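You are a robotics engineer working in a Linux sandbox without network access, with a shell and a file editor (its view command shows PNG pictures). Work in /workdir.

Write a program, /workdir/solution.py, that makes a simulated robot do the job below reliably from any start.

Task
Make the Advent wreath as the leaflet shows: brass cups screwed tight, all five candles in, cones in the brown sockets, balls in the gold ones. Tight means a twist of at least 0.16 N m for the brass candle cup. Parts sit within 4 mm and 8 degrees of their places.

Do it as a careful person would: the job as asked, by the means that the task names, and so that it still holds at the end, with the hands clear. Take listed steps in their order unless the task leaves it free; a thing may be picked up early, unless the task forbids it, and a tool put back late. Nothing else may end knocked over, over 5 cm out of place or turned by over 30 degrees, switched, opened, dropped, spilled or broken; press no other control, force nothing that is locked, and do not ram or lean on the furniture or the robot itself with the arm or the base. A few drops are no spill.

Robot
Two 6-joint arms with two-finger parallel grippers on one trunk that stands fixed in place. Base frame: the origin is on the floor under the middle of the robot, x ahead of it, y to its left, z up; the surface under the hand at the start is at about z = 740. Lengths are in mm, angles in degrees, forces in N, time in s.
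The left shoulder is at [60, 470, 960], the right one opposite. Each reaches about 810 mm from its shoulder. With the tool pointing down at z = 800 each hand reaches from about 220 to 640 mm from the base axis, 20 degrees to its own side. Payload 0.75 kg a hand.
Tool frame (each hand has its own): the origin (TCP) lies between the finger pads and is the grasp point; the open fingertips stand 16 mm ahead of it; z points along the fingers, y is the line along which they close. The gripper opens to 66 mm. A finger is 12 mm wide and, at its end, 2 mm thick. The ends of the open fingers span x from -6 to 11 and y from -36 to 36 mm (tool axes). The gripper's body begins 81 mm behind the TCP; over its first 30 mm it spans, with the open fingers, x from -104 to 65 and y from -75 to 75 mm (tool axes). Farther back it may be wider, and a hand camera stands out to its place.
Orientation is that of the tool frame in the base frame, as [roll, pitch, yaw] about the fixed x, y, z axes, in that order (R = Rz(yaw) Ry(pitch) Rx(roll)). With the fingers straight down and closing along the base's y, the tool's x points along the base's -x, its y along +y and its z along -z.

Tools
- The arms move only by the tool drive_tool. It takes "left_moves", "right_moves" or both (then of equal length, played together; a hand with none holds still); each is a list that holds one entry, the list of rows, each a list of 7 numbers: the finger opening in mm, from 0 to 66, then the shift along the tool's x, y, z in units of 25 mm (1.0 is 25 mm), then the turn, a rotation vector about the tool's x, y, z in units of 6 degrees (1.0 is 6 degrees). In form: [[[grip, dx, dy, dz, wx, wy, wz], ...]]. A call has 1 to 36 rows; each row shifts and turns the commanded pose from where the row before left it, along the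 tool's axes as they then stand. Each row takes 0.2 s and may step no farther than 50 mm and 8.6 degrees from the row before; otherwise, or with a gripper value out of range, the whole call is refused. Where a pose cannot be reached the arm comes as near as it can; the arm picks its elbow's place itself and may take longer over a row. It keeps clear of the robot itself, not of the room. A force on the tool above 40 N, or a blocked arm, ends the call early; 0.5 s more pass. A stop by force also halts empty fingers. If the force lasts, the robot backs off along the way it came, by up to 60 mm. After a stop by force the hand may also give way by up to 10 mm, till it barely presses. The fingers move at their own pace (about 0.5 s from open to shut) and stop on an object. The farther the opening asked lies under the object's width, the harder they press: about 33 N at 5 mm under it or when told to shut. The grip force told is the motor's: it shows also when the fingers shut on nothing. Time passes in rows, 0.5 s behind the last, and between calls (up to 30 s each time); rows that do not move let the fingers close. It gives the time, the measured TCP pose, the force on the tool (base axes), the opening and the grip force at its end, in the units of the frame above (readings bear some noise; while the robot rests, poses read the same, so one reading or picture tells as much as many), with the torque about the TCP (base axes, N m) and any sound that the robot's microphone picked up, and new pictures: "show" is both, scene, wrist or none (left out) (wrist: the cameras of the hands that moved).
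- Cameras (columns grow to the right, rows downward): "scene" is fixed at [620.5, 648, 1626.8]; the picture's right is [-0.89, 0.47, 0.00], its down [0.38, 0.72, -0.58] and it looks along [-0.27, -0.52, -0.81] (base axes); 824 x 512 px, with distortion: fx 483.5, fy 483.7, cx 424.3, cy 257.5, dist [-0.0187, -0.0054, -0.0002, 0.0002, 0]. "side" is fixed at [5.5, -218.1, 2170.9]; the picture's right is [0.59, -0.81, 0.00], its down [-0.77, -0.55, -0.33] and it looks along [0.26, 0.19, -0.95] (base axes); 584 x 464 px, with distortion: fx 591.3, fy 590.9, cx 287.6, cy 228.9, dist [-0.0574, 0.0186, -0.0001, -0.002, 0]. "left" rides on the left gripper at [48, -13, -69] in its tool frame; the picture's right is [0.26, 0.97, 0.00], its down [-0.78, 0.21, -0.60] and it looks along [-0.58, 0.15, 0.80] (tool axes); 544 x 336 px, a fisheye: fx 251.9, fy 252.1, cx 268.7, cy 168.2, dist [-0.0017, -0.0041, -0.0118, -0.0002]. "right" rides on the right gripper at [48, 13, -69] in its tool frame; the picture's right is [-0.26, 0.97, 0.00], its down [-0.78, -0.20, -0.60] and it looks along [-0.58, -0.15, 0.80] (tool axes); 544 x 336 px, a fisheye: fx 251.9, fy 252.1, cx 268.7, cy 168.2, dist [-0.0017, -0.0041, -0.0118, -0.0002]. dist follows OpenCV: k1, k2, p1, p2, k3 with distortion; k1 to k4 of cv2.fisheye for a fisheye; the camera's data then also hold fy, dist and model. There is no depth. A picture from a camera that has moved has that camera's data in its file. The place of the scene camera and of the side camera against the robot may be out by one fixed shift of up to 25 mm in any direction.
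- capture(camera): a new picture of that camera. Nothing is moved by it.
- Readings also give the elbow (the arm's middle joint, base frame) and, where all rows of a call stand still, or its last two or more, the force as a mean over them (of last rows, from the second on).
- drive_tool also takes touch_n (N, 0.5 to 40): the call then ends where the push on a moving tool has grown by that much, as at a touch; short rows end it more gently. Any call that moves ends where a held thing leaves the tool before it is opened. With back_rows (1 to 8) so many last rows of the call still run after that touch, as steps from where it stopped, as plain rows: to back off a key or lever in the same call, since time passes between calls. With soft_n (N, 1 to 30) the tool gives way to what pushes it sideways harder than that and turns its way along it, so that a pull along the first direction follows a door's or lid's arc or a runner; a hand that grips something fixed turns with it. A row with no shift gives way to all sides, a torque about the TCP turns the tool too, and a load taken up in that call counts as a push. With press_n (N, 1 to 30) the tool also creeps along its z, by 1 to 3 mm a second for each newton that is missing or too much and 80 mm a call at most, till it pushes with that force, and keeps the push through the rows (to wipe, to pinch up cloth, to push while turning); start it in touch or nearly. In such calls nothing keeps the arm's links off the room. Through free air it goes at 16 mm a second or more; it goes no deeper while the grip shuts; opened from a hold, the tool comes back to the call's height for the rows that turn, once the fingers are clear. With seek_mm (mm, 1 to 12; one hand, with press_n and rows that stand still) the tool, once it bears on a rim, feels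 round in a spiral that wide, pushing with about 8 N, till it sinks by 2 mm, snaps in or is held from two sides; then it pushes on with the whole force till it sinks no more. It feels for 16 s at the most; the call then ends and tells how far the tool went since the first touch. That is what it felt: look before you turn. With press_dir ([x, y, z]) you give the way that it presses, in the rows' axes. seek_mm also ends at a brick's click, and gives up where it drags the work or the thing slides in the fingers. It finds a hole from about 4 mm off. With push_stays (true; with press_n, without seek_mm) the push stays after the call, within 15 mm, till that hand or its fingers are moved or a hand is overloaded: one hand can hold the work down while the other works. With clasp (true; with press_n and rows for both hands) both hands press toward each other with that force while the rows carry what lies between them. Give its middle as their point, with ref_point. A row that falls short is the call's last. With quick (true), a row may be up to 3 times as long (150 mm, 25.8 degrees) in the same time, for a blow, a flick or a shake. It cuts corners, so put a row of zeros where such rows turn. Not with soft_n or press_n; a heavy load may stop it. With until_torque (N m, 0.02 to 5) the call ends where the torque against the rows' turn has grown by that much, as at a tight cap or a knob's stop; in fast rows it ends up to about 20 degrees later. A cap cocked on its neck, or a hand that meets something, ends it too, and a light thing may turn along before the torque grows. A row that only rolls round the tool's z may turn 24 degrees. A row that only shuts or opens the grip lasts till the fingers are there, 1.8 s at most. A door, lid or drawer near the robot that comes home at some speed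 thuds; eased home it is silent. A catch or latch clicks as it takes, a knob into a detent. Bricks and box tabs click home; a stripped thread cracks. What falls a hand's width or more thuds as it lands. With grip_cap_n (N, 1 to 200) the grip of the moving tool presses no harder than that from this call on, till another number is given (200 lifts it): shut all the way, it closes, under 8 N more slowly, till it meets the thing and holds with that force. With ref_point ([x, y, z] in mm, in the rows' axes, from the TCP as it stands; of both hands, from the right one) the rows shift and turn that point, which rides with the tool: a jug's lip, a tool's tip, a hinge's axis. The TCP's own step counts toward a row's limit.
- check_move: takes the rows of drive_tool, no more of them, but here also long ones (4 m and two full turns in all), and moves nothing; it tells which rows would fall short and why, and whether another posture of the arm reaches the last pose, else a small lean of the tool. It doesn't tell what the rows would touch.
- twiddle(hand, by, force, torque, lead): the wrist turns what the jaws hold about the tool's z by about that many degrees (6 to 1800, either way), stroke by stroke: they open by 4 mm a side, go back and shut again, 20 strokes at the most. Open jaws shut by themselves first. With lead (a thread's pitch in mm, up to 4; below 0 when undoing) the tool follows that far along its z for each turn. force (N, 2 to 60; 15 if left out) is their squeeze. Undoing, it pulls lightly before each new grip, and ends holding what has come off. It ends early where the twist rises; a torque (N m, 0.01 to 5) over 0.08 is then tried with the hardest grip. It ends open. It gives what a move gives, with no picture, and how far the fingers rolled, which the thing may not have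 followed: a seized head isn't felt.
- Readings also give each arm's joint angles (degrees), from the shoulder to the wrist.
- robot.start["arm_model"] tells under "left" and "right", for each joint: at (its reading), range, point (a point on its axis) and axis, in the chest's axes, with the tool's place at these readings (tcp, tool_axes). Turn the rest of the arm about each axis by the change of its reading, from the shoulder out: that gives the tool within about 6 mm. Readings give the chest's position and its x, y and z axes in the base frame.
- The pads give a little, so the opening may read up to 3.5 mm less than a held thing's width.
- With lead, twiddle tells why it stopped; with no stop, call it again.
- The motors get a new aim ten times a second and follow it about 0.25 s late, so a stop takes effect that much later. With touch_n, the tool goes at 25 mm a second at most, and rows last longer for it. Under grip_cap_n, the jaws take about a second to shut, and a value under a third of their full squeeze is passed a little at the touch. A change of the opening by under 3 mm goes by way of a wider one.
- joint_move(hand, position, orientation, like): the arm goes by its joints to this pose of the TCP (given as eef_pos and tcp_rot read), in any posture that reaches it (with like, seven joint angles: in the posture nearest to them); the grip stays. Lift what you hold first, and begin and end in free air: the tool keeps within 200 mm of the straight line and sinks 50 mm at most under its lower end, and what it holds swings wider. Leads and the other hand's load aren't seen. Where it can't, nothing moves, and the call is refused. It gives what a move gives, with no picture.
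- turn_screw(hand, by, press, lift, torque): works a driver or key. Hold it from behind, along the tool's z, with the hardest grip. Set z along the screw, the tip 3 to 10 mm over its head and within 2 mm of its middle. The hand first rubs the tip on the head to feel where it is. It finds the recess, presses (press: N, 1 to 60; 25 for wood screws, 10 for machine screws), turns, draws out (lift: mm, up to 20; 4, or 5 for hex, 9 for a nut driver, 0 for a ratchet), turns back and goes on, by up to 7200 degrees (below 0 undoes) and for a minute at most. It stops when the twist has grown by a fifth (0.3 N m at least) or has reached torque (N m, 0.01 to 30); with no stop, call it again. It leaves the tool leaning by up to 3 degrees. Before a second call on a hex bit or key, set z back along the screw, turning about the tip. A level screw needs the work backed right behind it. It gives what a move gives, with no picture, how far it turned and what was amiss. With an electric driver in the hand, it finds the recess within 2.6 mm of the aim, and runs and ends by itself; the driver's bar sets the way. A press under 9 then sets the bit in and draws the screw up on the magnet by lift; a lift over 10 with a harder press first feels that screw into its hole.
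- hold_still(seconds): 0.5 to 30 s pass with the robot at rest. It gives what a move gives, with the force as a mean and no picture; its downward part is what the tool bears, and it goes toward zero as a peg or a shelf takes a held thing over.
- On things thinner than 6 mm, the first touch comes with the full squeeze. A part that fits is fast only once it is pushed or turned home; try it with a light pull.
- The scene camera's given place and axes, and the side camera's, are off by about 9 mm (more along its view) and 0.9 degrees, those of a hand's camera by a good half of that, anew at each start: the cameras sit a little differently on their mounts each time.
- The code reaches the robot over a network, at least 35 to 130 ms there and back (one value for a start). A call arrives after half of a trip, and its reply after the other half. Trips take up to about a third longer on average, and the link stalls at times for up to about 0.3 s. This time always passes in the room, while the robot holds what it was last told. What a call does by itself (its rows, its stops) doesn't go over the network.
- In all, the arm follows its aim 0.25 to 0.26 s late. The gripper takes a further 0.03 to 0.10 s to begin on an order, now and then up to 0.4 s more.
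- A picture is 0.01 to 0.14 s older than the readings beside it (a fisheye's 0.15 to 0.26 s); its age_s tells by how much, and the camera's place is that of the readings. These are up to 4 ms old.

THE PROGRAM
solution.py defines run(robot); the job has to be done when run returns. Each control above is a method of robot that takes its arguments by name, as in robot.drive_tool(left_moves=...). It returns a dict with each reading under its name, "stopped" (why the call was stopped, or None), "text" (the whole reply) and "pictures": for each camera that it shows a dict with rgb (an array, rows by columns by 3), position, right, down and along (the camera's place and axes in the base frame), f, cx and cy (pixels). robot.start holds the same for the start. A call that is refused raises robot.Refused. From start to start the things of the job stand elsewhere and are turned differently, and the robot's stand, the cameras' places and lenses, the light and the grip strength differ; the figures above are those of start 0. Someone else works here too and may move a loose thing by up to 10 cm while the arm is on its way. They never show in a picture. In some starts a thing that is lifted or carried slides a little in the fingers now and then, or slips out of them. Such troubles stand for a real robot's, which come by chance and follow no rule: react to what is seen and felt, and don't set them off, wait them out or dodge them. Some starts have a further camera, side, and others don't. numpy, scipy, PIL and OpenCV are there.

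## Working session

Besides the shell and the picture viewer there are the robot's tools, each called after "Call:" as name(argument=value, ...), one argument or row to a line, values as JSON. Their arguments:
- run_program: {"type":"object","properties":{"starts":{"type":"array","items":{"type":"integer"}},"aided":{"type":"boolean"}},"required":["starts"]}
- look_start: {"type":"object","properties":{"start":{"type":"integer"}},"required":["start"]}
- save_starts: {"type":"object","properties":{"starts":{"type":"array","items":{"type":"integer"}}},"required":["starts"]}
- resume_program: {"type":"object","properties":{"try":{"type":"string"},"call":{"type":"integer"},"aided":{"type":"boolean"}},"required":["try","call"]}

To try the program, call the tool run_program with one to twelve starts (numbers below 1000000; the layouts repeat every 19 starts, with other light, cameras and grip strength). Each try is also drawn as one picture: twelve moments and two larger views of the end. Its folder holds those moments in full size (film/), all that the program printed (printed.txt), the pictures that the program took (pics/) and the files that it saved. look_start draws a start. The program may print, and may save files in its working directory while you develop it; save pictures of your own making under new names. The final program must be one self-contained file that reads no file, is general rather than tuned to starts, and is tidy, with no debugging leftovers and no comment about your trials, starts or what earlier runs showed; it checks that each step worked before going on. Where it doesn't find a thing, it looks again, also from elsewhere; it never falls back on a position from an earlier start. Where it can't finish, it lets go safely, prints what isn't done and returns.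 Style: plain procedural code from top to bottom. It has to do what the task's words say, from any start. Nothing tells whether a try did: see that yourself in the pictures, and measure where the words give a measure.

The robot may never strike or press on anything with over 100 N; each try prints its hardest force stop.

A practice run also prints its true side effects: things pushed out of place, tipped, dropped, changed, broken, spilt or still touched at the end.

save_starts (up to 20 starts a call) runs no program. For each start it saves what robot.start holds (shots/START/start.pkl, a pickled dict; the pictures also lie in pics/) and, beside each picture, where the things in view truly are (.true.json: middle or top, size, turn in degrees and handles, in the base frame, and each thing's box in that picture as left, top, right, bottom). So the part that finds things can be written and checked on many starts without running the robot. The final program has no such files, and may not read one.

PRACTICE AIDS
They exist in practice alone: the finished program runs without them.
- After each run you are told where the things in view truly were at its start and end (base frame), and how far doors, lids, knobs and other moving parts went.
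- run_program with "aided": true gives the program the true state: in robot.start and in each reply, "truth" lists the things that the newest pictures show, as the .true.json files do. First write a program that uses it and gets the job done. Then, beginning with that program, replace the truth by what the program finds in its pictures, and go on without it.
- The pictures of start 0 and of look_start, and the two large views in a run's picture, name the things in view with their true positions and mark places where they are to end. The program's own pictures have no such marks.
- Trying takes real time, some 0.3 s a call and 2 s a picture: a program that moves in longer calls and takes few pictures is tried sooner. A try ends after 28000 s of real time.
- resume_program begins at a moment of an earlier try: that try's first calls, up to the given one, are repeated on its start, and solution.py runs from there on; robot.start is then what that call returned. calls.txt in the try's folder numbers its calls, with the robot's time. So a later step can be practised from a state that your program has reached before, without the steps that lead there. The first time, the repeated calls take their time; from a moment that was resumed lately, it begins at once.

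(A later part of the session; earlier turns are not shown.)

```bash
cd /workdir/dev; cat p6_plan.py
```

```text
# ---------------------------------------------------------------- keeping clear

WALL_FROM_RING = 620.0
CRUISE = TABLE + 150
# Sections of a finger: tool z, least and greatest tool x, inner and outer face beyond the pad.
FINGER_SECTIONS = [(16, -2, 9, 0, 2), (5, -6, 12, 0.5, 7), (-8, -11, 15, 1, 13), (-22, -17, 19, 2, 19),
                   (-36, -22, 24, 3, 25), (-50, -28, 28, 4, 28), (-65, -26, 22, 4, 26)]
FINGER_BALLS = np.array([(x, y, z, 1) for z, x0, x1, *faces in FINGER_SECTIONS for y in faces
                         for x in np.linspace(x0, x1, int((x1 - x0) / 14) + 2)], float)
BODY_BALLS = np.array([(x, y, -85, 13) for x in (-16, 10) for y in np.linspace(-65, 65, 9)]
                      + [(x, y, -117, 21) for x in (-100, -72) for y in (-10, 10)]
                      + [(-45, 0, -122, 16), (-8, 0, -118, 30), (0, 0, -160, 42), (0, 0, -200, 40)], float)


def arm_balls(hand, q, width, held=None):
    """Balls (x, y, z, radius) that cover the hand, what it holds and the forearm."""
    p, R, joints, _ = chain(hand, q + ARM[hand]["offset"])
    side = -13 * SIDE[hand]
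    finger = FINGER_BALLS + [0, width / 2, 0, 0]
    balls = [finger, finger * [1, -1, 1, 1], BODY_BALLS, [(55, side, -83, 13), (35, side, -90, 12)]]
    if held:
        balls.append([(*(held["p"] + max(z, 0.7 * r) * held["axis"]), r) for r, z in SLICES[held["kind"]]])
    balls = np.concatenate(balls)
    balls[:, :3] = p + balls[:, :3] @ R.T
    forearm = [(*(joints[3] + s * (joints[2] - joints[3])), 42) for s in (0.2, 0.4, 0.6, 0.8, 1.0)]
    return np.vstack([balls, forearm])


def posts(ignore=()):
    """The ring and the parts, as upright cylinders (x, y, radius, top)."""
    rows = [(*spot(k, 0)[:2], 7.5, TABLE + SOCKET_TOP) for k in range(12) if k % 3 < 2]
    rows += [(*spot(k, 0)[:2], 36, TABLE + 21) for k in range(12)] + [(*spot(CENTRE, 0)[:2], 31, TABLE + 23)]
    for thing in WORLD["things"]:
        if not any(thing is t for t in ignore):
            lean, widest = np.hypot(*thing["axis"][:2]), 0
            for r, z in SLICES[thing["kind"]][::-1]:
                x, y, z = thing["p"] + z * thing["axis"]
                if r > widest or not standing(thing):
                    rows.append((x, y, r, z + r * lean))
                widest = max(widest, r)
    return np.array(rows)


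def clearance_gauge(hand, width, ignore=(), held=None, other_too=False):
    """A function of the joint angles: the least gap between this arm and everything else."""
    cylinders, other = posts(ignore), ARM[OTHER[hand]]
    beside = arm_balls(OTHER[hand], other["q"], other["width"])[::2]

    def clearance(q):
        balls = arm_balls(hand, q, width, held)
        P, r = balls[:, :3], balls[:, 3]
        out = cdist(P[:, :2], cylinders[:, :2]) - cylinders[:, 2]
        over = P[:, 2:] - cylinders[:, 3]
        from_foot = np.abs(P - shoulder(hand)) - [FOOT_SIZE, FOOT_SIZE, FOOT_TOP - shoulder(hand)[2]]
        gaps = [np.where((out > 0) & (over > 0), np.sqrt(out ** 2 + over ** 2), np.maximum(out, over)).min(1),
                np.maximum(P[:, 0] - PLATFORM_EDGE, P[:, 2] - PLATFORM_TOP), P[:, 2] - TABLE + 8,
                np.linalg.norm(np.maximum(from_foot, 0), axis=1), P[:, 1] - WORLD["wall"], leaflet_distance(P)]
        gaps += [np.maximum(*box_distance(name, P)) + 3 for name in WORLD["boxes"]]
        if other_too:
            gaps.append((cdist(P, beside[:, :3]) - beside[:, 3]).min(1) - 10)
        return (np.min(gaps, 0) - r).min()
    return clearance


def upward(hand, q, height, step=25.0):
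    """Joint angles straight up to a tool height, drawing in where the arm gets too short."""
    p, R = forward(hand, q + ARM[hand]["offset"])
    path = [q]
    for z in np.linspace(p[2], height, int(max(0, height - p[2]) / step + 0.8) + 1)[1:]:
        p[2] = z
        for _ in range(12):
            q = joints_for(hand, p, R)
            if q is not None and np.abs(q - path[-1]).max() < 0.5:
                path.append(q)
                break
            p = p - 5 * radial(path[-1][0])
        else:
            break
    return path


def rise(hand, by, step=25.0):
    follow(hand, upward(hand, ARM[hand]["q"], ARM[hand]["p"][2] + by, step)[1:])


def travel(hand, p, R, grip=None):
    """Go up, across and down to a pose, by the lowest way that keeps clear of everything."""
    arm = ARM[hand]
    if arm["adrift"]:
        anchor(hand)
    goal = reachable(hand, p, R)
    clearance = clearance_gauge(hand, max(arm["width"], grip or 0), held=arm["held"], other_too=True)
    leaving, arriving = min(clearance(arm["q"]), 14) - 4, min(clearance(goal), 14) - 4
    lowest = CRUISE if not arm["held"] and np.linalg.norm((p - arm["p"])[:2]) > 70 else 0
    ways = []
    for height in np.arange(max(p[2], arm["p"][2], lowest), 1160, 25):
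        up, down = upward(hand, arm["q"], height), upward(hand, goal, height)[::-1]
        ends = min([clearance(q) - leaving for q in up] + [clearance(q) - arriving for q in down])
        for drawn_in in (0, 1, 2):
            middle = (up[-1] + down[0]) / 2 + drawn_in * np.radians([0, -12, 14, 0, 0, 0])
            across = between(hand, up[-1], middle) + between(hand, middle, down[0]) if drawn_in else \
                between(hand, up[-1], down[0])
            margin = min([ends] + [clearance(q) - 20 for q in [up[-1]] + across])
            ways.append((margin, up[1:] + across + down[1:]))
            if margin >= 0:
                break
        if margin >= 0:
            break
    margin, path = max(ways, key=lambda way: way[0])
    if margin < 0: DEBUG('   tight way', margin, leaving, arriving)
    if margin < -12:
        raise Trouble("the %s hand has no clear way to %s" % (hand, np.round(p)))
    stopped = follow(hand, path, grip)
    if stopped:
        raise Trouble("the %s hand was stopped: %s" % (hand, stopped))


def parked(hand):
    return bool(np.linalg.norm(ARM[hand]["p"] - parking(hand)[0]) < 30)


def park(hand):
    if not parked(hand):
        travel(hand, *parking(hand))


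# ---------------------------------------------------------------- choosing grasps

# Where the pads meet a part (height on its axis, and how far ahead of the tool's origin), and its width there.
GRIP = {"cup": (26.0, 8.0, 28.0), "pillar": (80.0, 2.0, 50.0), "cone": (40.0, 5.0, 31.0), "ball": (48.0, 5.0, 38.0),
        "candle": (90.0, 9.0, 17.0)}
# Angles between tool and part at which the hand's camera sees the part's foot, the best first.
ANGLES = {"cup": (0, 12, 24), "pillar": (0, 10, 20), "cone": (20, 30, 40), "ball": (20, 30, 40), "candle": (10, 0, 20, 25)}
LYING_ANGLES = (40, 50, 60, 30)
# Angles for a part that is only laid down again; below zero the camera is on the side of its top.
SHIFT_ANGLES = (0, 20, 40, 60, 75, 90, 110, 140, -20, -60, -75, -90, -110, -140)
# The tilts at which it may be let go; from a slant a cup falls on to its foot.
SHIFT_TILTS = {"cup": (0, 35, 104), "pillar": (0, 90), "cone": (70,), "ball": (70,), "candle": (0, 91)}
STEADY_TILTS = dict(TILTS, cone=(70, 0), ball=(70, 0))


def narrow(kind):
    """The least opening that lets the fingers pass round a part."""
    return GRIP[kind][2] + 12


def opening(hand, thing, q):
    """How far to open the fingers round a part in this posture: wider where there is room."""
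    gap = clearance_gauge(hand, narrow(thing["kind"]), (thing,))(q)
    return min(OPEN, narrow(thing["kind"]) + np.clip(2 * gap - 10, 0, 10))


def grip_height(thing):
    """Where along its axis a part is gripped; a pillar that stands on its head is taken near its foot."""
    return 20.0 if thing["kind"] == "pillar" and thing["axis"][2] < -0.95 else GRIP[thing["kind"]][0]


def grip_point(thing, R):
    return thing["p"] + grip_height(thing) * thing["axis"] - GRIP[thing["kind"]][1] * R[:, 2]


def hover_distance(thing):
    """How far back along the tool the fingertips are clear of a part."""
    height, ahead, width = GRIP[thing["kind"]]
    return (SHAPE[thing["kind"]][-1][1] - height if standing(thing) else width / 2) + 38 - ahead


def hover_point(thing, R):
    return grip_point(thing, R) - hover_distance(thing) * R[:, 2]


def merit(hand, poses, clearance):
    """How well the arm works through these tool poses, the first being the one that needs care; None if it cannot.
    A pose like those in which it has failed more than once counts for less."""
    postures = [joints_for(hand, *pose) for pose in poses]
    if any(q is None or q[4] < np.radians(18) or np.abs(q[[3, 5]]).max() > np.radians(162) for q in postures):
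        return None
    gap = min(clearance(q) for q in postures)
    elbow, wrist, spin = np.degrees(postures[0][[2, 4, 5]])
    stretch = max(0, 44 - elbow, 32 - np.degrees(postures[-1][2]))
    failures = sum(h == hand and np.linalg.norm(p - poses[0][0]) < 110 and np.trace(R.T @ poses[0][1]) > 2.6
                   for h, p, R in WORLD["failures"])
    worth = min(gap, 12) - abs(spin) / 50 - stretch / 3 - max(0, 35 - wrist) / 3 - 6 * max(0, failures - 1)
    return worth if gap > 2 else None


def best_of(options):
    """The (merit, choice) pair of the highest merit, or None."""
    return max((option for option in options if option[0] is not None), key=lambda option: option[0], default=None)


def grasp_merit(hand, thing, R, clearance):
    p, hover = grip_point(thing, R), hover_point(thing, R)
    return merit(hand, [(point, R) for point in (p, (p + hover) / 2, hover, p + 50 * UP)], clearance)


def attitudes(hand, thing, angle):
    """The tool's attitudes at this angle to a part's axis, with the fingers closing level."""
    x, y, z = thing["axis"]
    if abs(z) > 0.95:
        pitch = angle if z > 0 else angle % 360 - 180
        return [pointing(bearing(hand, thing["p"]) + turn, pitch) for turn in range(-150, 151, 15) if -50 < pitch < 100]
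    tilt, heading = np.degrees([np.arccos(z), np.arctan2(y, x)])
    return [pointing(heading + 90 - 90 * s, angle - s * tilt) for s in (1, -1) if abs(angle - s * tilt) < 50]


def choose_grasp(hand, thing, angle, ignore=()):
    """The best attitude of the tool at this angle to a part: (merit, attitude), or None."""
    options = attitudes(hand, thing, angle)
    clearance = options and clearance_gauge(hand, narrow(thing["kind"]), (thing, *ignore))
    return best_of((grasp_merit(hand, thing, R, clearance), R) for R in options)


def part_at(kind, place):
    """The part of this kind at a place of the ring, real or imagined."""
    return mounted(kind).get(place) or new_part(kind, spot(place, SEAT[kind]), place=place)


def seating_merit(hand, goal, angle, thing, spare):
    """How well a part gripped at this angle can be seated, with so many mm of reach to spare; None if it cannot."""
    farther = dict(goal, p=goal["p"] + spare * radial(np.radians(bearing(hand, goal["p"]))))
    worth, R = choose_grasp(hand, goal, angle, (thing,)) or (None, None)
    return worth if R is not None and grasp_merit(hand, farther, R, lambda q: 12) is not None else None


def best_route(things, places, spare=18.0):
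    """The best way to take one of these parts to one of these places: (hand, part, angle, goal), or None."""
    routes, seatings = [], {}
    for thing in things:
        kind = thing["kind"]
        for hand in SIDE:
            for rank, angle in enumerate(ANGLES[kind] if standing(thing) else LYING_ANGLES * (kind in PICKS)):
                grasp = choose_grasp(hand, thing, angle)
                for place in places if grasp else ():
                    key, goal = (hand, angle, place, thing["place"]), part_at(kind, place)
                    if key not in seatings:
                        seatings[key] = seating_merit(hand, goal, angle, thing, spare)
                    if seatings[key] is not None:
                        merits = grasp[0], seatings[key]
                        routes.append((min(merits) + 0.3 * max(merits) - 0.7 * rank, (hand, thing, angle, goal)))
    return (best_of(routes) or (None, None))[1]


def relayed_route(kind, place, spare):
    """A route that fills a place; if no hand reaches both it and a loose part, one by way of a nearer place."""
    parts = mounted(kind)
    route = best_route([parts[place]] if place in parts else loose(kind), [place], spare)
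    if route or place in parts:
        return route
    stages = [k for k in usable(kind) if best_route([part_at(kind, k)], [place], spare) and best_route(loose(kind), [k])]
    return best_route([parts[k] for k in stages if k in parts], [place], spare) or best_route(loose(kind), stages)


def clear_spots(hand, room, ignore=()):
    """A few points of the bare table within a hand's easy reach; those with this much room and near the ring first."""
    X, Y = np.meshgrid(np.arange(240.0, 620, 20), np.arange(-560.0, 561, 20))
    points = np.stack([X.ravel(), Y.ravel(), np.full(X.size, TABLE)], -1)
    points = points[np.abs(np.linalg.norm((points - shoulder(hand))[:, :2], axis=1) - 420) < 140]
    cylinders, from_ring = posts(ignore), np.linalg.norm(points - WORLD["ring"][0], axis=1)
    gaps = np.min([(cdist(points[:, :2], cylinders[:, :2]) - cylinders[:, 2]).min(1), from_ring - RING_RADIUS,
                   points[:, 0] - PLATFORM_EDGE, points[:, 1] - WORLD["wall"], leaflet_distance(points)]
                  + [box_distance(name, points)[0] for name in WORLD["boxes"]], 0)
    spots = []
    for i in np.argsort(0.05 * from_ring - np.minimum(gaps, room)):
        if len(spots) < 4 and gaps[i] > room / 2 and all(np.linalg.norm(points[i] - s) > 70 for s in spots):
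            spots.append(points[i])
    return spots


def rests(hand, kind, tilts, ignore=()):
    """Poses in which a hand might leave a part on the bare table."""
    return [resting(kind, point, heading, tilt) for tilt in tilts
            for point in clear_spots(hand, 60 + 0.25 * SHAPE[kind][-1][1] * (1 + (tilt > 0)), ignore)
            for heading in range(0, 360, 30 if tilt else 360)]


def at_rest(goal):
    """Where a part that is let go in this pose ends."""
    return goal if tilt_of(goal) > 45 else new_part(goal["kind"], np.r_[goal["p"][:2], TABLE])


def best_shift(things, places):
    """A way to lay an awkward part down anew, so that a route opens or it is nearer upright; given like a route."""
    for thing in things:
        kind, ways = thing["kind"], []
        for hand in SIDE:
            grasps = [(angle, grasp[0]) for angle in SHIFT_ANGLES for grasp in [choose_grasp(hand, thing, angle)] if grasp]
            for goal in rests(hand, kind, SHIFT_TILTS[kind], (thing,)) if grasps else ():
                way = best_of((min(worth, landing[0]) - abs(angle - tilt_of(thing) * np.sign(angle)) / 20, angle)
                              for angle, worth in grasps for landing in [choose_grasp(hand, goal, angle, (thing,))] if landing)
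                if way:
                    ways.append((way[0] - tilt_of(goal), (hand, thing, way[1], goal)))
        ways = [way for _, way in sorted(ways, key=lambda way: -way[0])]
        for some in (ways[:12], ways[12:]):
            ends = [at_rest(way[3]) for way in some]
            route = best_route(ends, places)
            if route:
                return next(way for way, end in zip(some, ends) if end is route[1])
        if ways and tilt_of(ways[0][3]) < tilt_of(thing) - 30:
            return ways[0]
    return None
```

```bash
cd /workdir/dev; sed -n 1,330p p7_skills.py
```

```text
# ---------------------------------------------------------------- picking up and putting in

# Sideways offsets (mm) for one try after another at a hole that the part does not enter.
SEARCH = [(0, 0), (-0.5, 0), (-1, 0), (0.5, 0), (0, 1), (0, -1), (0, 0), (-1.5, 1), (-1.5, -1), (1.5, 1), (1.5, -1),
          (-2.5, 0), (0, 0), (1.5, 0)]


def locate(hand, thing, off_by):
    """Look at a part from close by and correct its pose."""
    view = look(hand)
    found = fit_resting([with_depth(view, thing)], thing, off_by, close=True)
    DEBUG(hand, 'locate', thing['kind'], view, found, thing['p'], found['axis'])
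    if found["share"] < 0.45 or found["count"] < 20:
        raise Trouble("a %s is not where it was thought to be" % thing["kind"])
    thing.update(p=found["p"], axis=found["axis"])


def fit_held(hand, view, slide, swing, turn=0.0):
    """Fit the held part, which may have slid (mm) and swung (degrees) between the pads, beginning with a turn."""
    thing, R = held_part(hand, view["tool"]), view["tool"][1]
    kind, axes = thing["kind"], np.kron(np.eye(2), R)
    if ARM[hand]["width"] < GRIP[kind][2] / 4:
        ARM[hand]["held"] = None
        raise Trouble("a part slipped out of the %s hand" % hand)
    axis = from_vector(np.radians(turn) * R[:, 1]) @ thing["axis"]
    lean = swing if kind in PICKS else min(swing, 1.0)
    found = fit_part([view], new_part(kind, thing["p"] + GRIP[kind][0] * (thing["axis"] - axis), axis),
                     axes @ doubt([slide, min(slide, 1.0), slide], [lean, swing, lean]) @ axes.T,
                     max(2.0, 1.3 * slide), material="rose" if kind == "candle" else None)
    sides, end = (found["good"][found["label"] == label] for label in (1, 2))
    found["whole"] = kind not in PICKS or (sides.sum() > 0.6 * len(sides) + 1 and end.sum() > 0.5 * len(end) + 1)
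    return found


def clearly_better(found, than):
    return found["count"] > 1.15 * than["count"] + 5


def take_held(hand, view, found):
    p, R = view["tool"]
    ARM[hand]["held"].update(p=R.T @ (found["p"] - p), axis=R.T @ found["axis"])


def measure_held(hand, view, over_table=False):
    """See how the part lies in the fingers; returns whether all of it, with its stem, was made out."""
    pick, fits = ARM[hand]["held"]["kind"] in PICKS, [fit_held(hand, view, 1.5, 3.0)]
    if over_table or not pick:
        fits.append(fit_held(hand, view, 7.0, 10.0))
    if over_table and not fits[0]["whole"]:
        fits += [fit_held(hand, view, 3.0, 8.0, turn) for turn in (-12, 12, -24, 24, -36, 36)]
    other = max(fits, key=lambda f: (f["whole"], f["count"]))
    found = other if other["whole"] > fits[0]["whole"] or clearly_better(other, fits[0]) else fits[0]
    before = ARM[hand]["held"]["p"]
    if found["whole"]:
        take_held(hand, view, found)
    held = ARM[hand]['held']; DEBUG(hand, 'held', held['kind'], view, found, [f['count'] * (1 if f['whole'] else -1) for f in fits], 'SLID' * (found is not fits[0]), before, held['p'], held['axis'], ARM[hand]['width'])
    return found["whole"]


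def watch_held(hand, view):
    """Over the ring, where a pick's stem hardly shows: follow a slide of the held part; returns whether it has moved."""
    kind = ARM[hand]["held"]["kind"]
    if kind == "candle":
        return not measure_held(hand, view)
    still, slid, swung = (fit_held(hand, view, *freedom) for freedom in ((0.1, 0.15), (7.0, 0.15), (7.0, 10.0)))
    found = swung if kind not in PICKS and clearly_better(swung, slid) else slid
    before = ARM[hand]["held"]["p"]
    if clearly_better(found, still):
        take_held(hand, view, found)
    held = ARM[hand]['held']; DEBUG(hand, 'held', held['kind'], view, found if clearly_better(found, still) else still, [f['count'] for f in (still, slid, swung)], 'SLID' * clearly_better(found, still), before, held['p'], held['axis'], ARM[hand]['width'])
    return clearly_better(found, still) or (swung["whole"] and clearly_better(swung, still))


def lacks_wick(view, pillar):
    """Whether this picture shows the upper end of a standing pillar, and no wick on it."""
    top = pillar["p"] + SHAPE["pillar"][-1][1] * pillar["axis"]
    if not standing(pillar) or unit(view["c"] - top)[2] < 0.6:
        return False
    X, Y = np.meshgrid(*[np.arange(-12, 12.1, 0.5)] * 2)
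    light = np.log(sample(view["image"], project(view, top + np.stack([X, Y, 0 * X], -1))).mean(2) + 12)
    thin_and_dark = cv2.morphologyEx(cv2.GaussianBlur(light, (0, 0), 0.8), cv2.MORPH_BLACKHAT, np.ones((7, 7), np.uint8))
    DEBUG('   wick', thin_and_dark[8:-8, 8:-8].max())
    return thin_and_dark[8:-8, 8:-8].max() < 0.07


def hover_over(hand, thing, R):
    """Bring the open fingers near a part and see just where it is."""
    travel(hand, hover_point(thing, R), R, opening(hand, thing, reachable(hand, grip_point(thing, R), R)))
    locate(hand, thing, 7)


def close_in(hand, thing, R):
    """Bring the open fingers round a part, aiming by the hand's camera."""
    if np.linalg.norm(hover_point(thing, R) - ARM[hand]["p"]) > 5:
        move(hand, hover_point(thing, R), R, step=15)
    move(hand, grip_point(thing, R) - 3 * R[:, 2], R, step=15)
    locate(hand, thing, 2.5)
    if np.linalg.norm(grip_point(thing, R) - ARM[hand]["p"]) > 14:
        raise Trouble("the fingers did not get round a %s" % thing["kind"])
    settle(hand, np.zeros(3), grip_point(thing, R), across=1.2, height=2.0)


def pick_up(hand, thing, angle):
    """Grip and lift a part; returns False if it proves to stand on its head, which needs another plan."""
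    arm, kind = ARM[hand], thing["kind"]
    height, width = grip_height(thing), GRIP[kind][2]
    park(OTHER[hand])
    DEBUG('pick', hand, kind, thing['p'], thing['axis'], thing['place'], angle)
    R = choose_grasp(hand, thing, angle)[1]
    hover_over(hand, thing, R)
    if kind == "pillar" and lacks_wick(arm["view"], thing):
        thing.update(p=thing["p"] + SHAPE[kind][-1][1] * thing["axis"], axis=-thing["axis"], place=None)
        return False
    close_in(hand, thing, R)
    p, R = here(hand)
    drive(hand, [arm["q"]], 0, rest=3)
    DEBUG('   gripped', arm['width'], arm['squeeze'])
    if abs(arm["width"] - width) > 6:
        raise Trouble("the fingers did not close well on a %s" % kind)
    axis = unit(R.T @ thing["axis"] * [1, kind in PICKS, 1])
    middle = R.T @ (thing["p"] + height * thing["axis"] - p) * [1, 0, 1]
    arm["held"] = {"kind": kind, "p": middle - height * axis, "axis": axis}
    forget(thing)
    rise(hand, 45, step=12)
    if kind != "candle" and not measure_held(hand, look(hand)):
        inspect_held(hand)
    return True


def holding(hand, foot, R, axis=UP):
    """The tool pose near this attitude that holds the part along this axis with its foot at this point."""
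    held = ARM[hand]["held"]
    for _ in range(2):
        R = from_vector(np.cross(R @ held["axis"], axis)) @ R
    return foot - R @ held["p"], R


def see_ring(view, off_by=4.0):
    """Fit the ring in this picture and take over its pose; returns whether it was seen."""
    found = fit([with_depth(view)], ring_edges, *WORLD["ring"], doubt([off_by, off_by, 1.0], [0.3, 0.3, off_by / 4]),
                (max(5, 3 * off_by), max(4, 2 * off_by), 4, 3))
    DEBUG(view['hand'], 'ring', view, found, np.degrees(to_vector(found['R'])))
    if found["share"] < 0.5 or found["count"] < 25:
        return False
    set_ring(found["p"], found["R"])
    view["ring"] = found["p"], found["R"]
    return True


def look_for_ring(hand):
    """Find the ring again from high above."""
    centre = WORLD["ring"][0]
    yaw = bearing(hand, centre)
    reach = min(np.linalg.norm((centre - shoulder(hand))[:2]) - 130, 470)
    travel(hand, np.r_[(shoulder(hand) + reach * radial(np.radians(yaw)))[:2], 1040], pointing(yaw, 15))
    find_ring([look(hand)])


def mouth_in(view, kind, place):
    """The middle of a place's mouth, as this posture of the arm sees it."""
    p, R = view["ring"]
    return p + R @ (MOUTH[kind] * UP + (0 if place == CENTRE else PLACES[place]))


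def landmarks(hand, place, pose):
    """How much of the ring near a place the hand's camera would see from this tool pose."""
    view, (p, R) = ARM[hand]["view"], pose
    points = np.array([spot(k, 30) for k in range(13)])
    uv = project(view, view["tool"][0] + (points - p) @ R @ view["tool"][1].T)
    return sample(view["free"], uv[None])[0] @ (60 / (60 + np.linalg.norm(points - spot(place, 30), axis=1)))


def choose_landing(hand, goal):
    """The tool attitude that best brings the held part into the pose of the goal: (merit, attitude), or None."""
    held, options = ARM[hand]["held"], []
    clearance = clearance_gauge(hand, narrow(held["kind"]))
    for R in attitudes(hand, goal, np.degrees(np.arctan2(-held["axis"][0], -held["axis"][2]))):
        p, R = holding(hand, goal["p"], R, goal["axis"])
        back, above = p - hover_distance(goal) * R[:, 2], (p + 50 * UP, R)
        worth = merit(hand, [(p, R), ((p + back) / 2, R), (back, R), above], clearance)
        if worth is not None and goal["place"] is not None:
            worth += 2 * min(2.0, landmarks(hand, goal["place"], above))
        options.append((worth, R))
    return best_of(options)


def find_rest(hand, tilts):
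    """Where and how to leave the held part on the bare table, at the first of these tilts that can be had."""
    for goal in rests(hand, ARM[hand]["held"]["kind"], tilts):
        if (choose_landing(hand, goal) or [0])[0] > 4:
            return goal
    raise Trouble("there is no room on the table")


def inspect_held(hand):
    """Measure a held pick over the bare table, where its dark stem shows."""
    for _ in range(2):
        goal = find_rest(hand, [0, 70])
        travel(hand, *holding(hand, goal["p"] + 35 * UP, choose_landing(hand, goal)[1], goal["axis"]))
        if measure_held(hand, look(hand), over_table=True):
            return
    raise Trouble("the stem of the held %s does not show" % goal["kind"])


def choose_place(hand, wanted):
    """The wanted place or, if the held part cannot be brought there, another free one; with the tool's attitude."""
    kind = ARM[hand]["held"]["kind"]
    for place in sorted(set(usable(kind)) - set(mounted(kind)), key=lambda k: k != wanted):
        landing = choose_landing(hand, part_at(kind, place))
        if landing:
            return place, landing[1]
    raise Trouble("the %s cannot be brought to a place" % kind)


def viewpoint(hand, place, R):
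    """A pose near a place from which the camera sees the ring past the held part."""
    held, back = ARM[hand]["held"], unit(R[:, 0] * [1, 1, 0])
    above = spot(place, MOUTH[held["kind"]] + 26)
    pose, cup = holding(hand, above, R), held["kind"] == "cup"
    aside = holding(hand, above + (4 * UP - 25 * back if cup else 45 * UP + 70 * back), R)
    DEBUG('   landmarks', landmarks(hand, place, pose), landmarks(hand, place, aside))
    if cup or landmarks(hand, place, pose) < 1.3:
        return pose if merit(hand, [aside], clearance_gauge(hand, 30, held=held)) is None else aside
    return pose


def line_up(hand, place):
    """Bring the held part upright just above a place; returns the place and its mouth."""
    kind, inspected = ARM[hand]["held"]["kind"], False
    for _ in range(4):
        place, R = choose_place(hand, place)
        travel(hand, *viewpoint(hand, place, R))
        view = look(hand)
        if watch_held(hand, view) and kind in PICKS and not inspected:
            inspect_held(hand)
            inspected = True
        elif see_ring(view):
            mouth = mouth_in(view, kind, place)
            p, R = holding(hand, mouth + 20 * UP, R)
            travel(hand, p, R) if np.linalg.norm(p - ARM[hand]["p"]) > 50 else move(hand, p, R, step=15)
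            move(hand, *holding(hand, mouth + 7 * UP, R), step=8)
            view = look(hand)
            watch_held(hand, view)
            return place, mouth_in(view, kind, place) if see_ring(view, 1.0) else mouth
        else:
            look_for_ring(hand)
    raise Trouble("the %s could not be lined up with its place" % kind)


def lower(hand, point, depth):
    """Lower the held part in short steps to this point and up to so much deeper, till it bears on something."""
    foot, push = ARM[hand]["held"]["p"], 2.5
    reached = point[2] - tip_at(hand, foot)[2]
    while reached < depth + 5 and push < 8:
        nudge(hand, foot, point - (reached + 3) * UP, step=4, push=push)
        before, reached = reached, point[2] - tip_at(hand, foot)[2]
        push = 2.5 if reached > before + 1 else push + 3 + 3 * (ARM[hand]["wrench"][2] > 4.5)
        DEBUG('   lower', tip_at(hand, foot) - point, ARM[hand]['wrench'][:3])


def is_in(hand, mouth, depth):
    """Whether the held part has gone to the bottom of the hole at this mouth."""
    pressed, R = here(hand)
    kind = ARM[hand]["held"]["kind"]
    if kind == "cup":
        watch_held(hand, look(hand))
    miss = pressed + R @ ARM[hand]["held"]["p"] - mouth
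    DEBUG('try', kind, miss)
    return min(0.68 * depth, 11) < -miss[2] < depth + 4 and np.hypot(miss[0], miss[1]) < (3.5 if kind == "cup" else 6)


def let_go(hand, thing):
    """Open the fingers and draw back from a part."""
    arm = ARM[hand]
    arm["held"] = None
    WORLD["things"].append(thing)
    drive(hand, [arm["q"]], rest=1)
    set_grip(hand, opening(hand, thing, arm["q"]))
    p, R = here(hand)
    back = p - hover_distance(thing) * R[:, 2]
    if joints_for(hand, back, R) is None:
        rise(hand, back[2] - p[2], step=15)
    else:
        move(hand, back, R, step=15)


def check_seat(hand, thing):
    """Look whether a part that was let go sits right."""
    view = look(hand)
    see_ring(view, 8 if thing["home"] else 4)
    found = fit_seated([with_depth(view, thing)], thing)
    DEBUG('placed', thing['kind'], view, found, found['off'], tilt_of(found), TRUTH(thing['p']))
    if found["share"] < 0.4 or not found["sits"]:
        thing["home"] = False
        raise Trouble("the %s does not sit right" % thing["kind"])


def put_in(hand, place):
    """Set the held part into a place, push it home and check that it sits."""
    held = ARM[hand]["held"]
    kind = held["kind"]
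    depth = MOUTH[kind] - SEAT[kind] - THREAD * (kind == "cup")
    DEBUG('place', hand, kind, place)
    for out, across in SEARCH:
        place, mouth = line_up(hand, place)
        aim = mouth + rot_z(ARM[hand]["q"][0]) @ [out - 0.4, across, 0]
        settle(hand, held["p"], aim + 2 * UP, across=0.8)
        lower(hand, aim, depth)
        if is_in(hand, mouth, depth):
            break
        rise(hand, mouth[2] + 25 - tip_at(hand, held["p"])[2], step=8)
        if kind in PICKS:
            inspect_held(hand)
    else:
        raise Trouble("the %s did not go into its place" % kind)
    thing = new_part(kind, spot(place, MOUTH[kind] - depth), place=place)
    let_go(hand, thing)
    check_seat(hand, thing)
    thing["home"] = kind != "cup"


def set_down(hand, goal):
    """Leave the held part on the table in the pose of the goal."""
    landing = choose_landing(hand, goal) or choose_landing(hand, goal := find_rest(hand, STEADY_TILTS[goal["kind"]]))
    DEBUG('set down', goal['p'], goal['axis'])
    travel(hand, *holding(hand, goal["p"] + 35 * UP, landing[1], goal["axis"]))
    measure_held(hand, look(hand), over_table=True)
    move(hand, *holding(hand, goal["p"] + 8 * UP, landing[1], goal["axis"]), step=8)
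```

```bash
cd /workdir/dev; sed -n 330,490p p7_skills.py; cat p8_run.py
```

```text
    move(hand, *holding(hand, goal["p"] + 8 * UP, landing[1], goal["axis"]), step=8)
    lower(hand, goal["p"], 0)
    let_go(hand, at_rest(goal))


def free_hand(hand):
    """After trouble: set down what the hand holds, or else open the fingers and rise."""
    arm = ARM[hand]
    if not parked(hand):
        drive(hand, [arm["q"]], None if arm["held"] else max(arm["grip"], arm["width"] + 14), rest=1)
        rise(hand, 70)
    anchor(hand)
    if arm["held"]:
        set_down(hand, find_rest(hand, STEADY_TILTS[arm["held"]["kind"]]))


# ---------------------------------------------------------------- screwing the cups tight

SCREWER = "right"
# The twist to reach (N m), with room above the 0.16 asked, and the least that counts.
TWIST_AIM, TWIST_LEAST = 0.23, 0.18
ROLLS = np.arange(-160, 161, 10)
# The point between the fingers' ends, and how far (degrees) they turn between two spokes before they touch one.
FINGER_ENDS, SPOKE_PLAY = np.array([3.5, 0.0, 16.0]), 18.0


def free_sweep(point, ignore=None):
    """The longest range (degrees) through which the wrist can roll above a stud at this point."""
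    R = pointing(bearing(SCREWER, point))
    q, above = (joints_for(SCREWER, np.r_[point[:2], TABLE + z], R) for z in (56, 110))
    if q is None or above is None or q[2] < np.radians(36):
        return 0, 0
    clearance = clearance_gauge(SCREWER, 42, (ignore,))
    blocked = [-1] + [k for k, a in enumerate(ROLLS) if clearance(np.r_[q[:5], np.radians(a)]) < 8] + [len(ROLLS)]
    first, last = max(zip(blocked, blocked[1:]), key=lambda pair: pair[1] - pair[0])
    return (ROLLS[first + 1], ROLLS[last - 1]) if last - first > 2 else (0, 0)


def dish_pose(yaw, pitch, height, spare=0.0):
    """The tool's pose with the ends of the open fingers either side of the dish, at this height."""
    R, ends = pointing(yaw, pitch), spot(CENTRE, height + 5.5 * np.sin(np.radians(pitch)))
    return ends + spare * radial(np.radians(bearing(SCREWER, ends))) - R @ FINGER_ENDS, R


def choose_stroke(degrees):
    """How to turn the ring by all or some of this angle: the tool's first yaw, its pitch and the angle."""
    clearance, options = clearance_gauge(SCREWER, OPEN), []
    for stroke in degrees * np.array([1, 0.6, 0.3]):
        sweep = stroke + SPOKE_PLAY * np.sign(stroke)
        for yaw in np.degrees(to_vector(WORLD["ring"][1])[2]) + np.arange(45, 360, 90):
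            for pitch in range(0, 25, 4):
                poses = [dish_pose(yaw + s * sweep, pitch, z) for s, z in ((1, 40), (0.5, 40), (0, 40), (0, 60))]
                worth = merit(SCREWER, poses, clearance)
                if worth is not None and all(joints_for(SCREWER, *dish_pose(yaw + s * sweep, pitch, 60, 8)) is not None
                                             for s in (0, 1)):
                    options.append((worth - pitch / 4 + 8 * stroke / degrees, (yaw, pitch, stroke)))
    if not options:
        raise Trouble("the ring cannot be reached to turn it")
    return best_of(options)[1]


def turn_ring(degrees):
    """Put the open fingers down between the spokes and turn the ring anticlockwise by one stroke."""
    hand, arm = SCREWER, ARM[SCREWER]
    park(OTHER[hand])
    yaw, pitch, degrees = choose_stroke(degrees)
    sweep = degrees + SPOKE_PLAY * np.sign(degrees)
    travel(hand, *dish_pose(yaw, pitch, 60), OPEN)
    if not see_ring(look(hand)):
        raise Trouble("the ring is not where it was")
    move(hand, *dish_pose(yaw, pitch, 30), step=10)
    see_ring(look(hand), 1.0)
    for height in (26, 19, 12, 6, 1.5):
        p, R = dish_pose(yaw, pitch, height)
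        settle(hand, FINGER_ENDS, p + R @ FINGER_ENDS, across=0.9, height=1.0, tries=3)
    DEBUG('dish', yaw, pitch, arm['wrench'], tip_at(hand, FINGER_ENDS) - spot(CENTRE, 0))
    if tip_at(hand, FINGER_ENDS)[2] - (p + R @ FINGER_ENDS)[2] < 3.5:
        follow(hand, [reachable(hand, *dish_pose(yaw + s * sweep, pitch, 1.0)) for s in np.linspace(0.05, 1, 20)])
        DEBUG('turned', degrees, arm['width'], arm['wrench'], tip_at(hand, FINGER_ENDS) - spot(CENTRE, 0))
        move(hand, *dish_pose(yaw + sweep - 8 * np.sign(degrees), pitch, 2.0))
        set_ring(WORLD["ring"][0], rot_z(np.radians(degrees)) @ WORLD["ring"][1])
    rise(hand, 50, step=10)
    if not see_ring(look(hand), 10):
        look_for_ring(hand)


def workable(studs, degrees):
    """Those of these studs that the wrist could work on from straight above, were the ring turned so far."""
    p, R = WORLD["ring"]
    set_ring(p + 8 * radial(np.radians(bearing(SCREWER, p))) * bool(degrees), rot_z(np.radians(degrees)) @ R)
    sweeps = {k: np.ptp(free_sweep(spot(k, 0), mounted("cup").get(k))) for k in studs}
    set_ring(p, R)
    return [k for k in studs if sweeps[k] >= (220 if degrees else 160)]


def ring_turn():
    return np.degrees(to_vector(WORLD["ring"][1] @ WORLD["ring at first"].T)[2])


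def handy_turn():
    """The angle, close to how the ring stood at first, at which the farthest cup is nearest to a hand."""
    def farthest(degrees):
        cups = WORLD["ring"][0] + PLACES[2::3] @ (rot_z(np.radians(degrees)) @ WORLD["ring at first"]).T
        return max(600, cdist(cups[:, :2], [shoulder(hand)[:2] for hand in SIDE]).min(1).max()) + 0.3 * abs(degrees)
    return min(range(-14, 15, 2), key=farthest)


def turn_ring_to(degrees):
    """Turn the ring in strokes till it stands at this angle from how it stood at first."""
    for _ in range(10):
        left = (degrees - ring_turn() + 180) % 360 - 180
        DEBUG('ring turn', ring_turn(), left, TRUTH(WORLD['ring'][0]))
        if abs(left) < 6:
            return
        turn_ring(left / np.ceil(abs(left) / 64))
    raise Trouble("the ring does not turn")


def tighten(hand, idle):
    """Turn on in small steps while pressing down; returns the twist reached beyond the wrist's own friction."""
    arm, twists = ARM[hand], []
    nudge(hand, np.zeros(3), arm["p"] - 2.5 * UP)
    while len(twists) < 8 and (len(twists) < 3 or np.mean(twists[-3:]) < TWIST_AIM):
        roll(hand, 2.5, 3)
        twists.append(arm["wrench"][5] - idle)
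    DEBUG('   twists', np.array(twists), idle, arm['wrench'])
    return np.mean(twists[-3:])


def screw_tight(cup):
    """Turn a cup home in strokes of the wrist and measure its twist."""
    hand, arm = SCREWER, ARM[SCREWER]
    low, high = free_sweep(cup["p"], cup)
    R = pointing(bearing(hand, cup["p"]))
    now = np.degrees(arm["q"][5]) if np.linalg.norm(arm["p"] - cup["p"]) < 150 else 0
    R = R @ rot_z(np.radians(np.clip(now, low, high)))
    hover_over(hand, cup, R)
    close_in(hand, cup, R)
    turned, idle = 0, 0.1
    while turned < 2000:
        set_grip(hand, 40)
        roll(hand, low - np.degrees(arm["q"][5]), 23)
        set_grip(hand, 0)
        if abs(arm["width"] - GRIP["cup"][2]) > 4:
            raise Trouble("the fingers did not close well on a cup")
        stopped = roll(hand, high - low - 15, 12 if turned < 500 else 9, until_torque=0.12)
        turned += max(60, np.degrees(arm["q"][5]) - low)
        DEBUG('stroke', turned, arm['p'] - cup['p'], arm['wrench'], arm['width'], stopped and stopped[:60])
        if not stopped:
            idle = np.clip(arm["wrench"][5], 0.07, 0.12)
        elif tighten(hand, idle) >= TWIST_LEAST:
            forget(cup)
            let_go(hand, cup)
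            DEBUG('tight', turned)
            cup["home"] = True
            return check_seat(hand, cup)
    raise Trouble("a cup does not get tight")


# ---------------------------------------------------------------- the job

STEPS = ("cup", "pillar", "cone", "ball", "candle")
NAMES = {"cup": "brass cups screwed tight", "pillar": "pillar candle in the dish", "cone": "cones in the brown sockets",
         "ball": "balls in the gold sockets", "candle": "red candles in the cups"}


def carry(route, kind):
    if route is None:
        raise Trouble("no loose %s is within reach" % kind)
    hand, thing, angle, goal = route
    if not pick_up(hand, thing, angle):
        return
    if goal["place"] is None:
        set_down(hand, goal)
    else:
        put_in(hand, goal["place"])


def astray(things):
    """Those of these parts that lie on or inside the ring."""
    return [t for t in things if np.linalg.norm((middle_of(t) - WORLD["ring"][0])[:2]) < RING_RADIUS + 40]


def bring_round(degrees):
    """Turn the ring, and look again if that may have carried a loose part along."""
    carried = astray([t for kind in STEPS for t in loose(kind)])
    turn_ring_to(degrees)
    if carried:
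        survey()


def next_cup():
    """Screw a cup tight, or bring one to a stud, or turn the ring to bring studs within reach."""
    studs = workable(unfinished("cup"), 0)
    for stud in studs:
        if stud in mounted("cup"):
            return screw_tight(mounted("cup")[stud])
    for cups in (astray(loose("cup")), loose("cup") if studs else []):
        route = best_route(cups, studs) or best_shift(cups, studs or BELONGS["cup"])
        if route:
            return carry(route, "cup")
    if studs:
        raise Trouble("no loose cup is within reach")
    turn = max(range(-180, 181, 15), key=lambda a: (len(workable(unfinished("cup"), a)), -abs(a)))
    if not turn:
        raise Trouble("no stud can be brought within reach")
    bring_round(ring_turn() + turn)


def next_part(kind):
    """Fill the place farthest from the loose parts, or else lay an awkward part down anew."""
    parts, supplier = mounted(kind), shoulder("left" if kind in PICKS else "right")
    places = [k for k in unfinished(kind) if k in usable(kind)]
    for place in sorted(places, key=lambda k: (k not in parts, -np.linalg.norm(spot(k, 0) - supplier))):
        route = relayed_route(kind, place, 18) or relayed_route(kind, place, 6)
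        if route:
            return carry(route, kind)
    carry(best_shift(loose(kind), places) or best_shift(loose(kind), usable(kind)), kind)


def recover(trouble):
    """Free the hands and look at everything again."""
    print("Trouble:", trouble)
    DEBUG('TROUBLE', trouble)
    WORLD["failures"] += [(hand, *here(hand)) for hand in SIDE if not parked(hand)]
    for hand in SIDE:
        free_hand(hand)
    survey()


def next_action(abandoned):
    """Do what comes next by the leaflet; returns False when nothing is left."""
    steps = [kind for kind in STEPS if kind not in abandoned and set(unfinished(kind)) & set(usable(kind))]
    WORLD["step"] = steps[0] if steps else None
    if WORLD["step"] == "cup":
        next_cup()
    elif abs(ring_turn()) > 22 and "turn" not in abandoned and not mounted("pillar"):
        WORLD["step"] = "turn"
        bring_round(handy_turn())
    elif steps:
        next_part(steps[0])
    else:
        return False
    return True


def assemble():
    """Work through the leaflet, looking again after each trouble and once more at the end."""
    troubles, trouble, checked = [], None, False
    for _ in range(150):
        try:
            if trouble:
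                recover(trouble)
                trouble = None
            if next_action([step for step in troubles if troubles.count(step) >= 7] + DEBUG_SKIP()):
                checked = False
            elif checked:
                return
            else:
                survey()
                checked = True
        except Trouble as error:
            trouble = error
            troubles.append(WORLD["step"])
            if troubles.count(WORLD["step"]) > 9:
                return


def run(robot):
    begin(robot)
    try:
        calibrate()
        WORLD.update({"ring at first": WORLD["ring"][1], "wall": WORLD["ring"][0][1] - WALL_FROM_RING, "step": None})
        survey()
        DEBUG_PREPARE()
        assemble()
        for hand in SIDE:
            free_hand(hand)
            park(hand)
    except Trouble as trouble:
        print("Trouble:", trouble)
    DEBUG('END')
    for kind in STEPS:
        if unfinished(kind):
            print("Not done: %s (%d missing)" % (NAMES[kind], len(unfinished(kind))))
```

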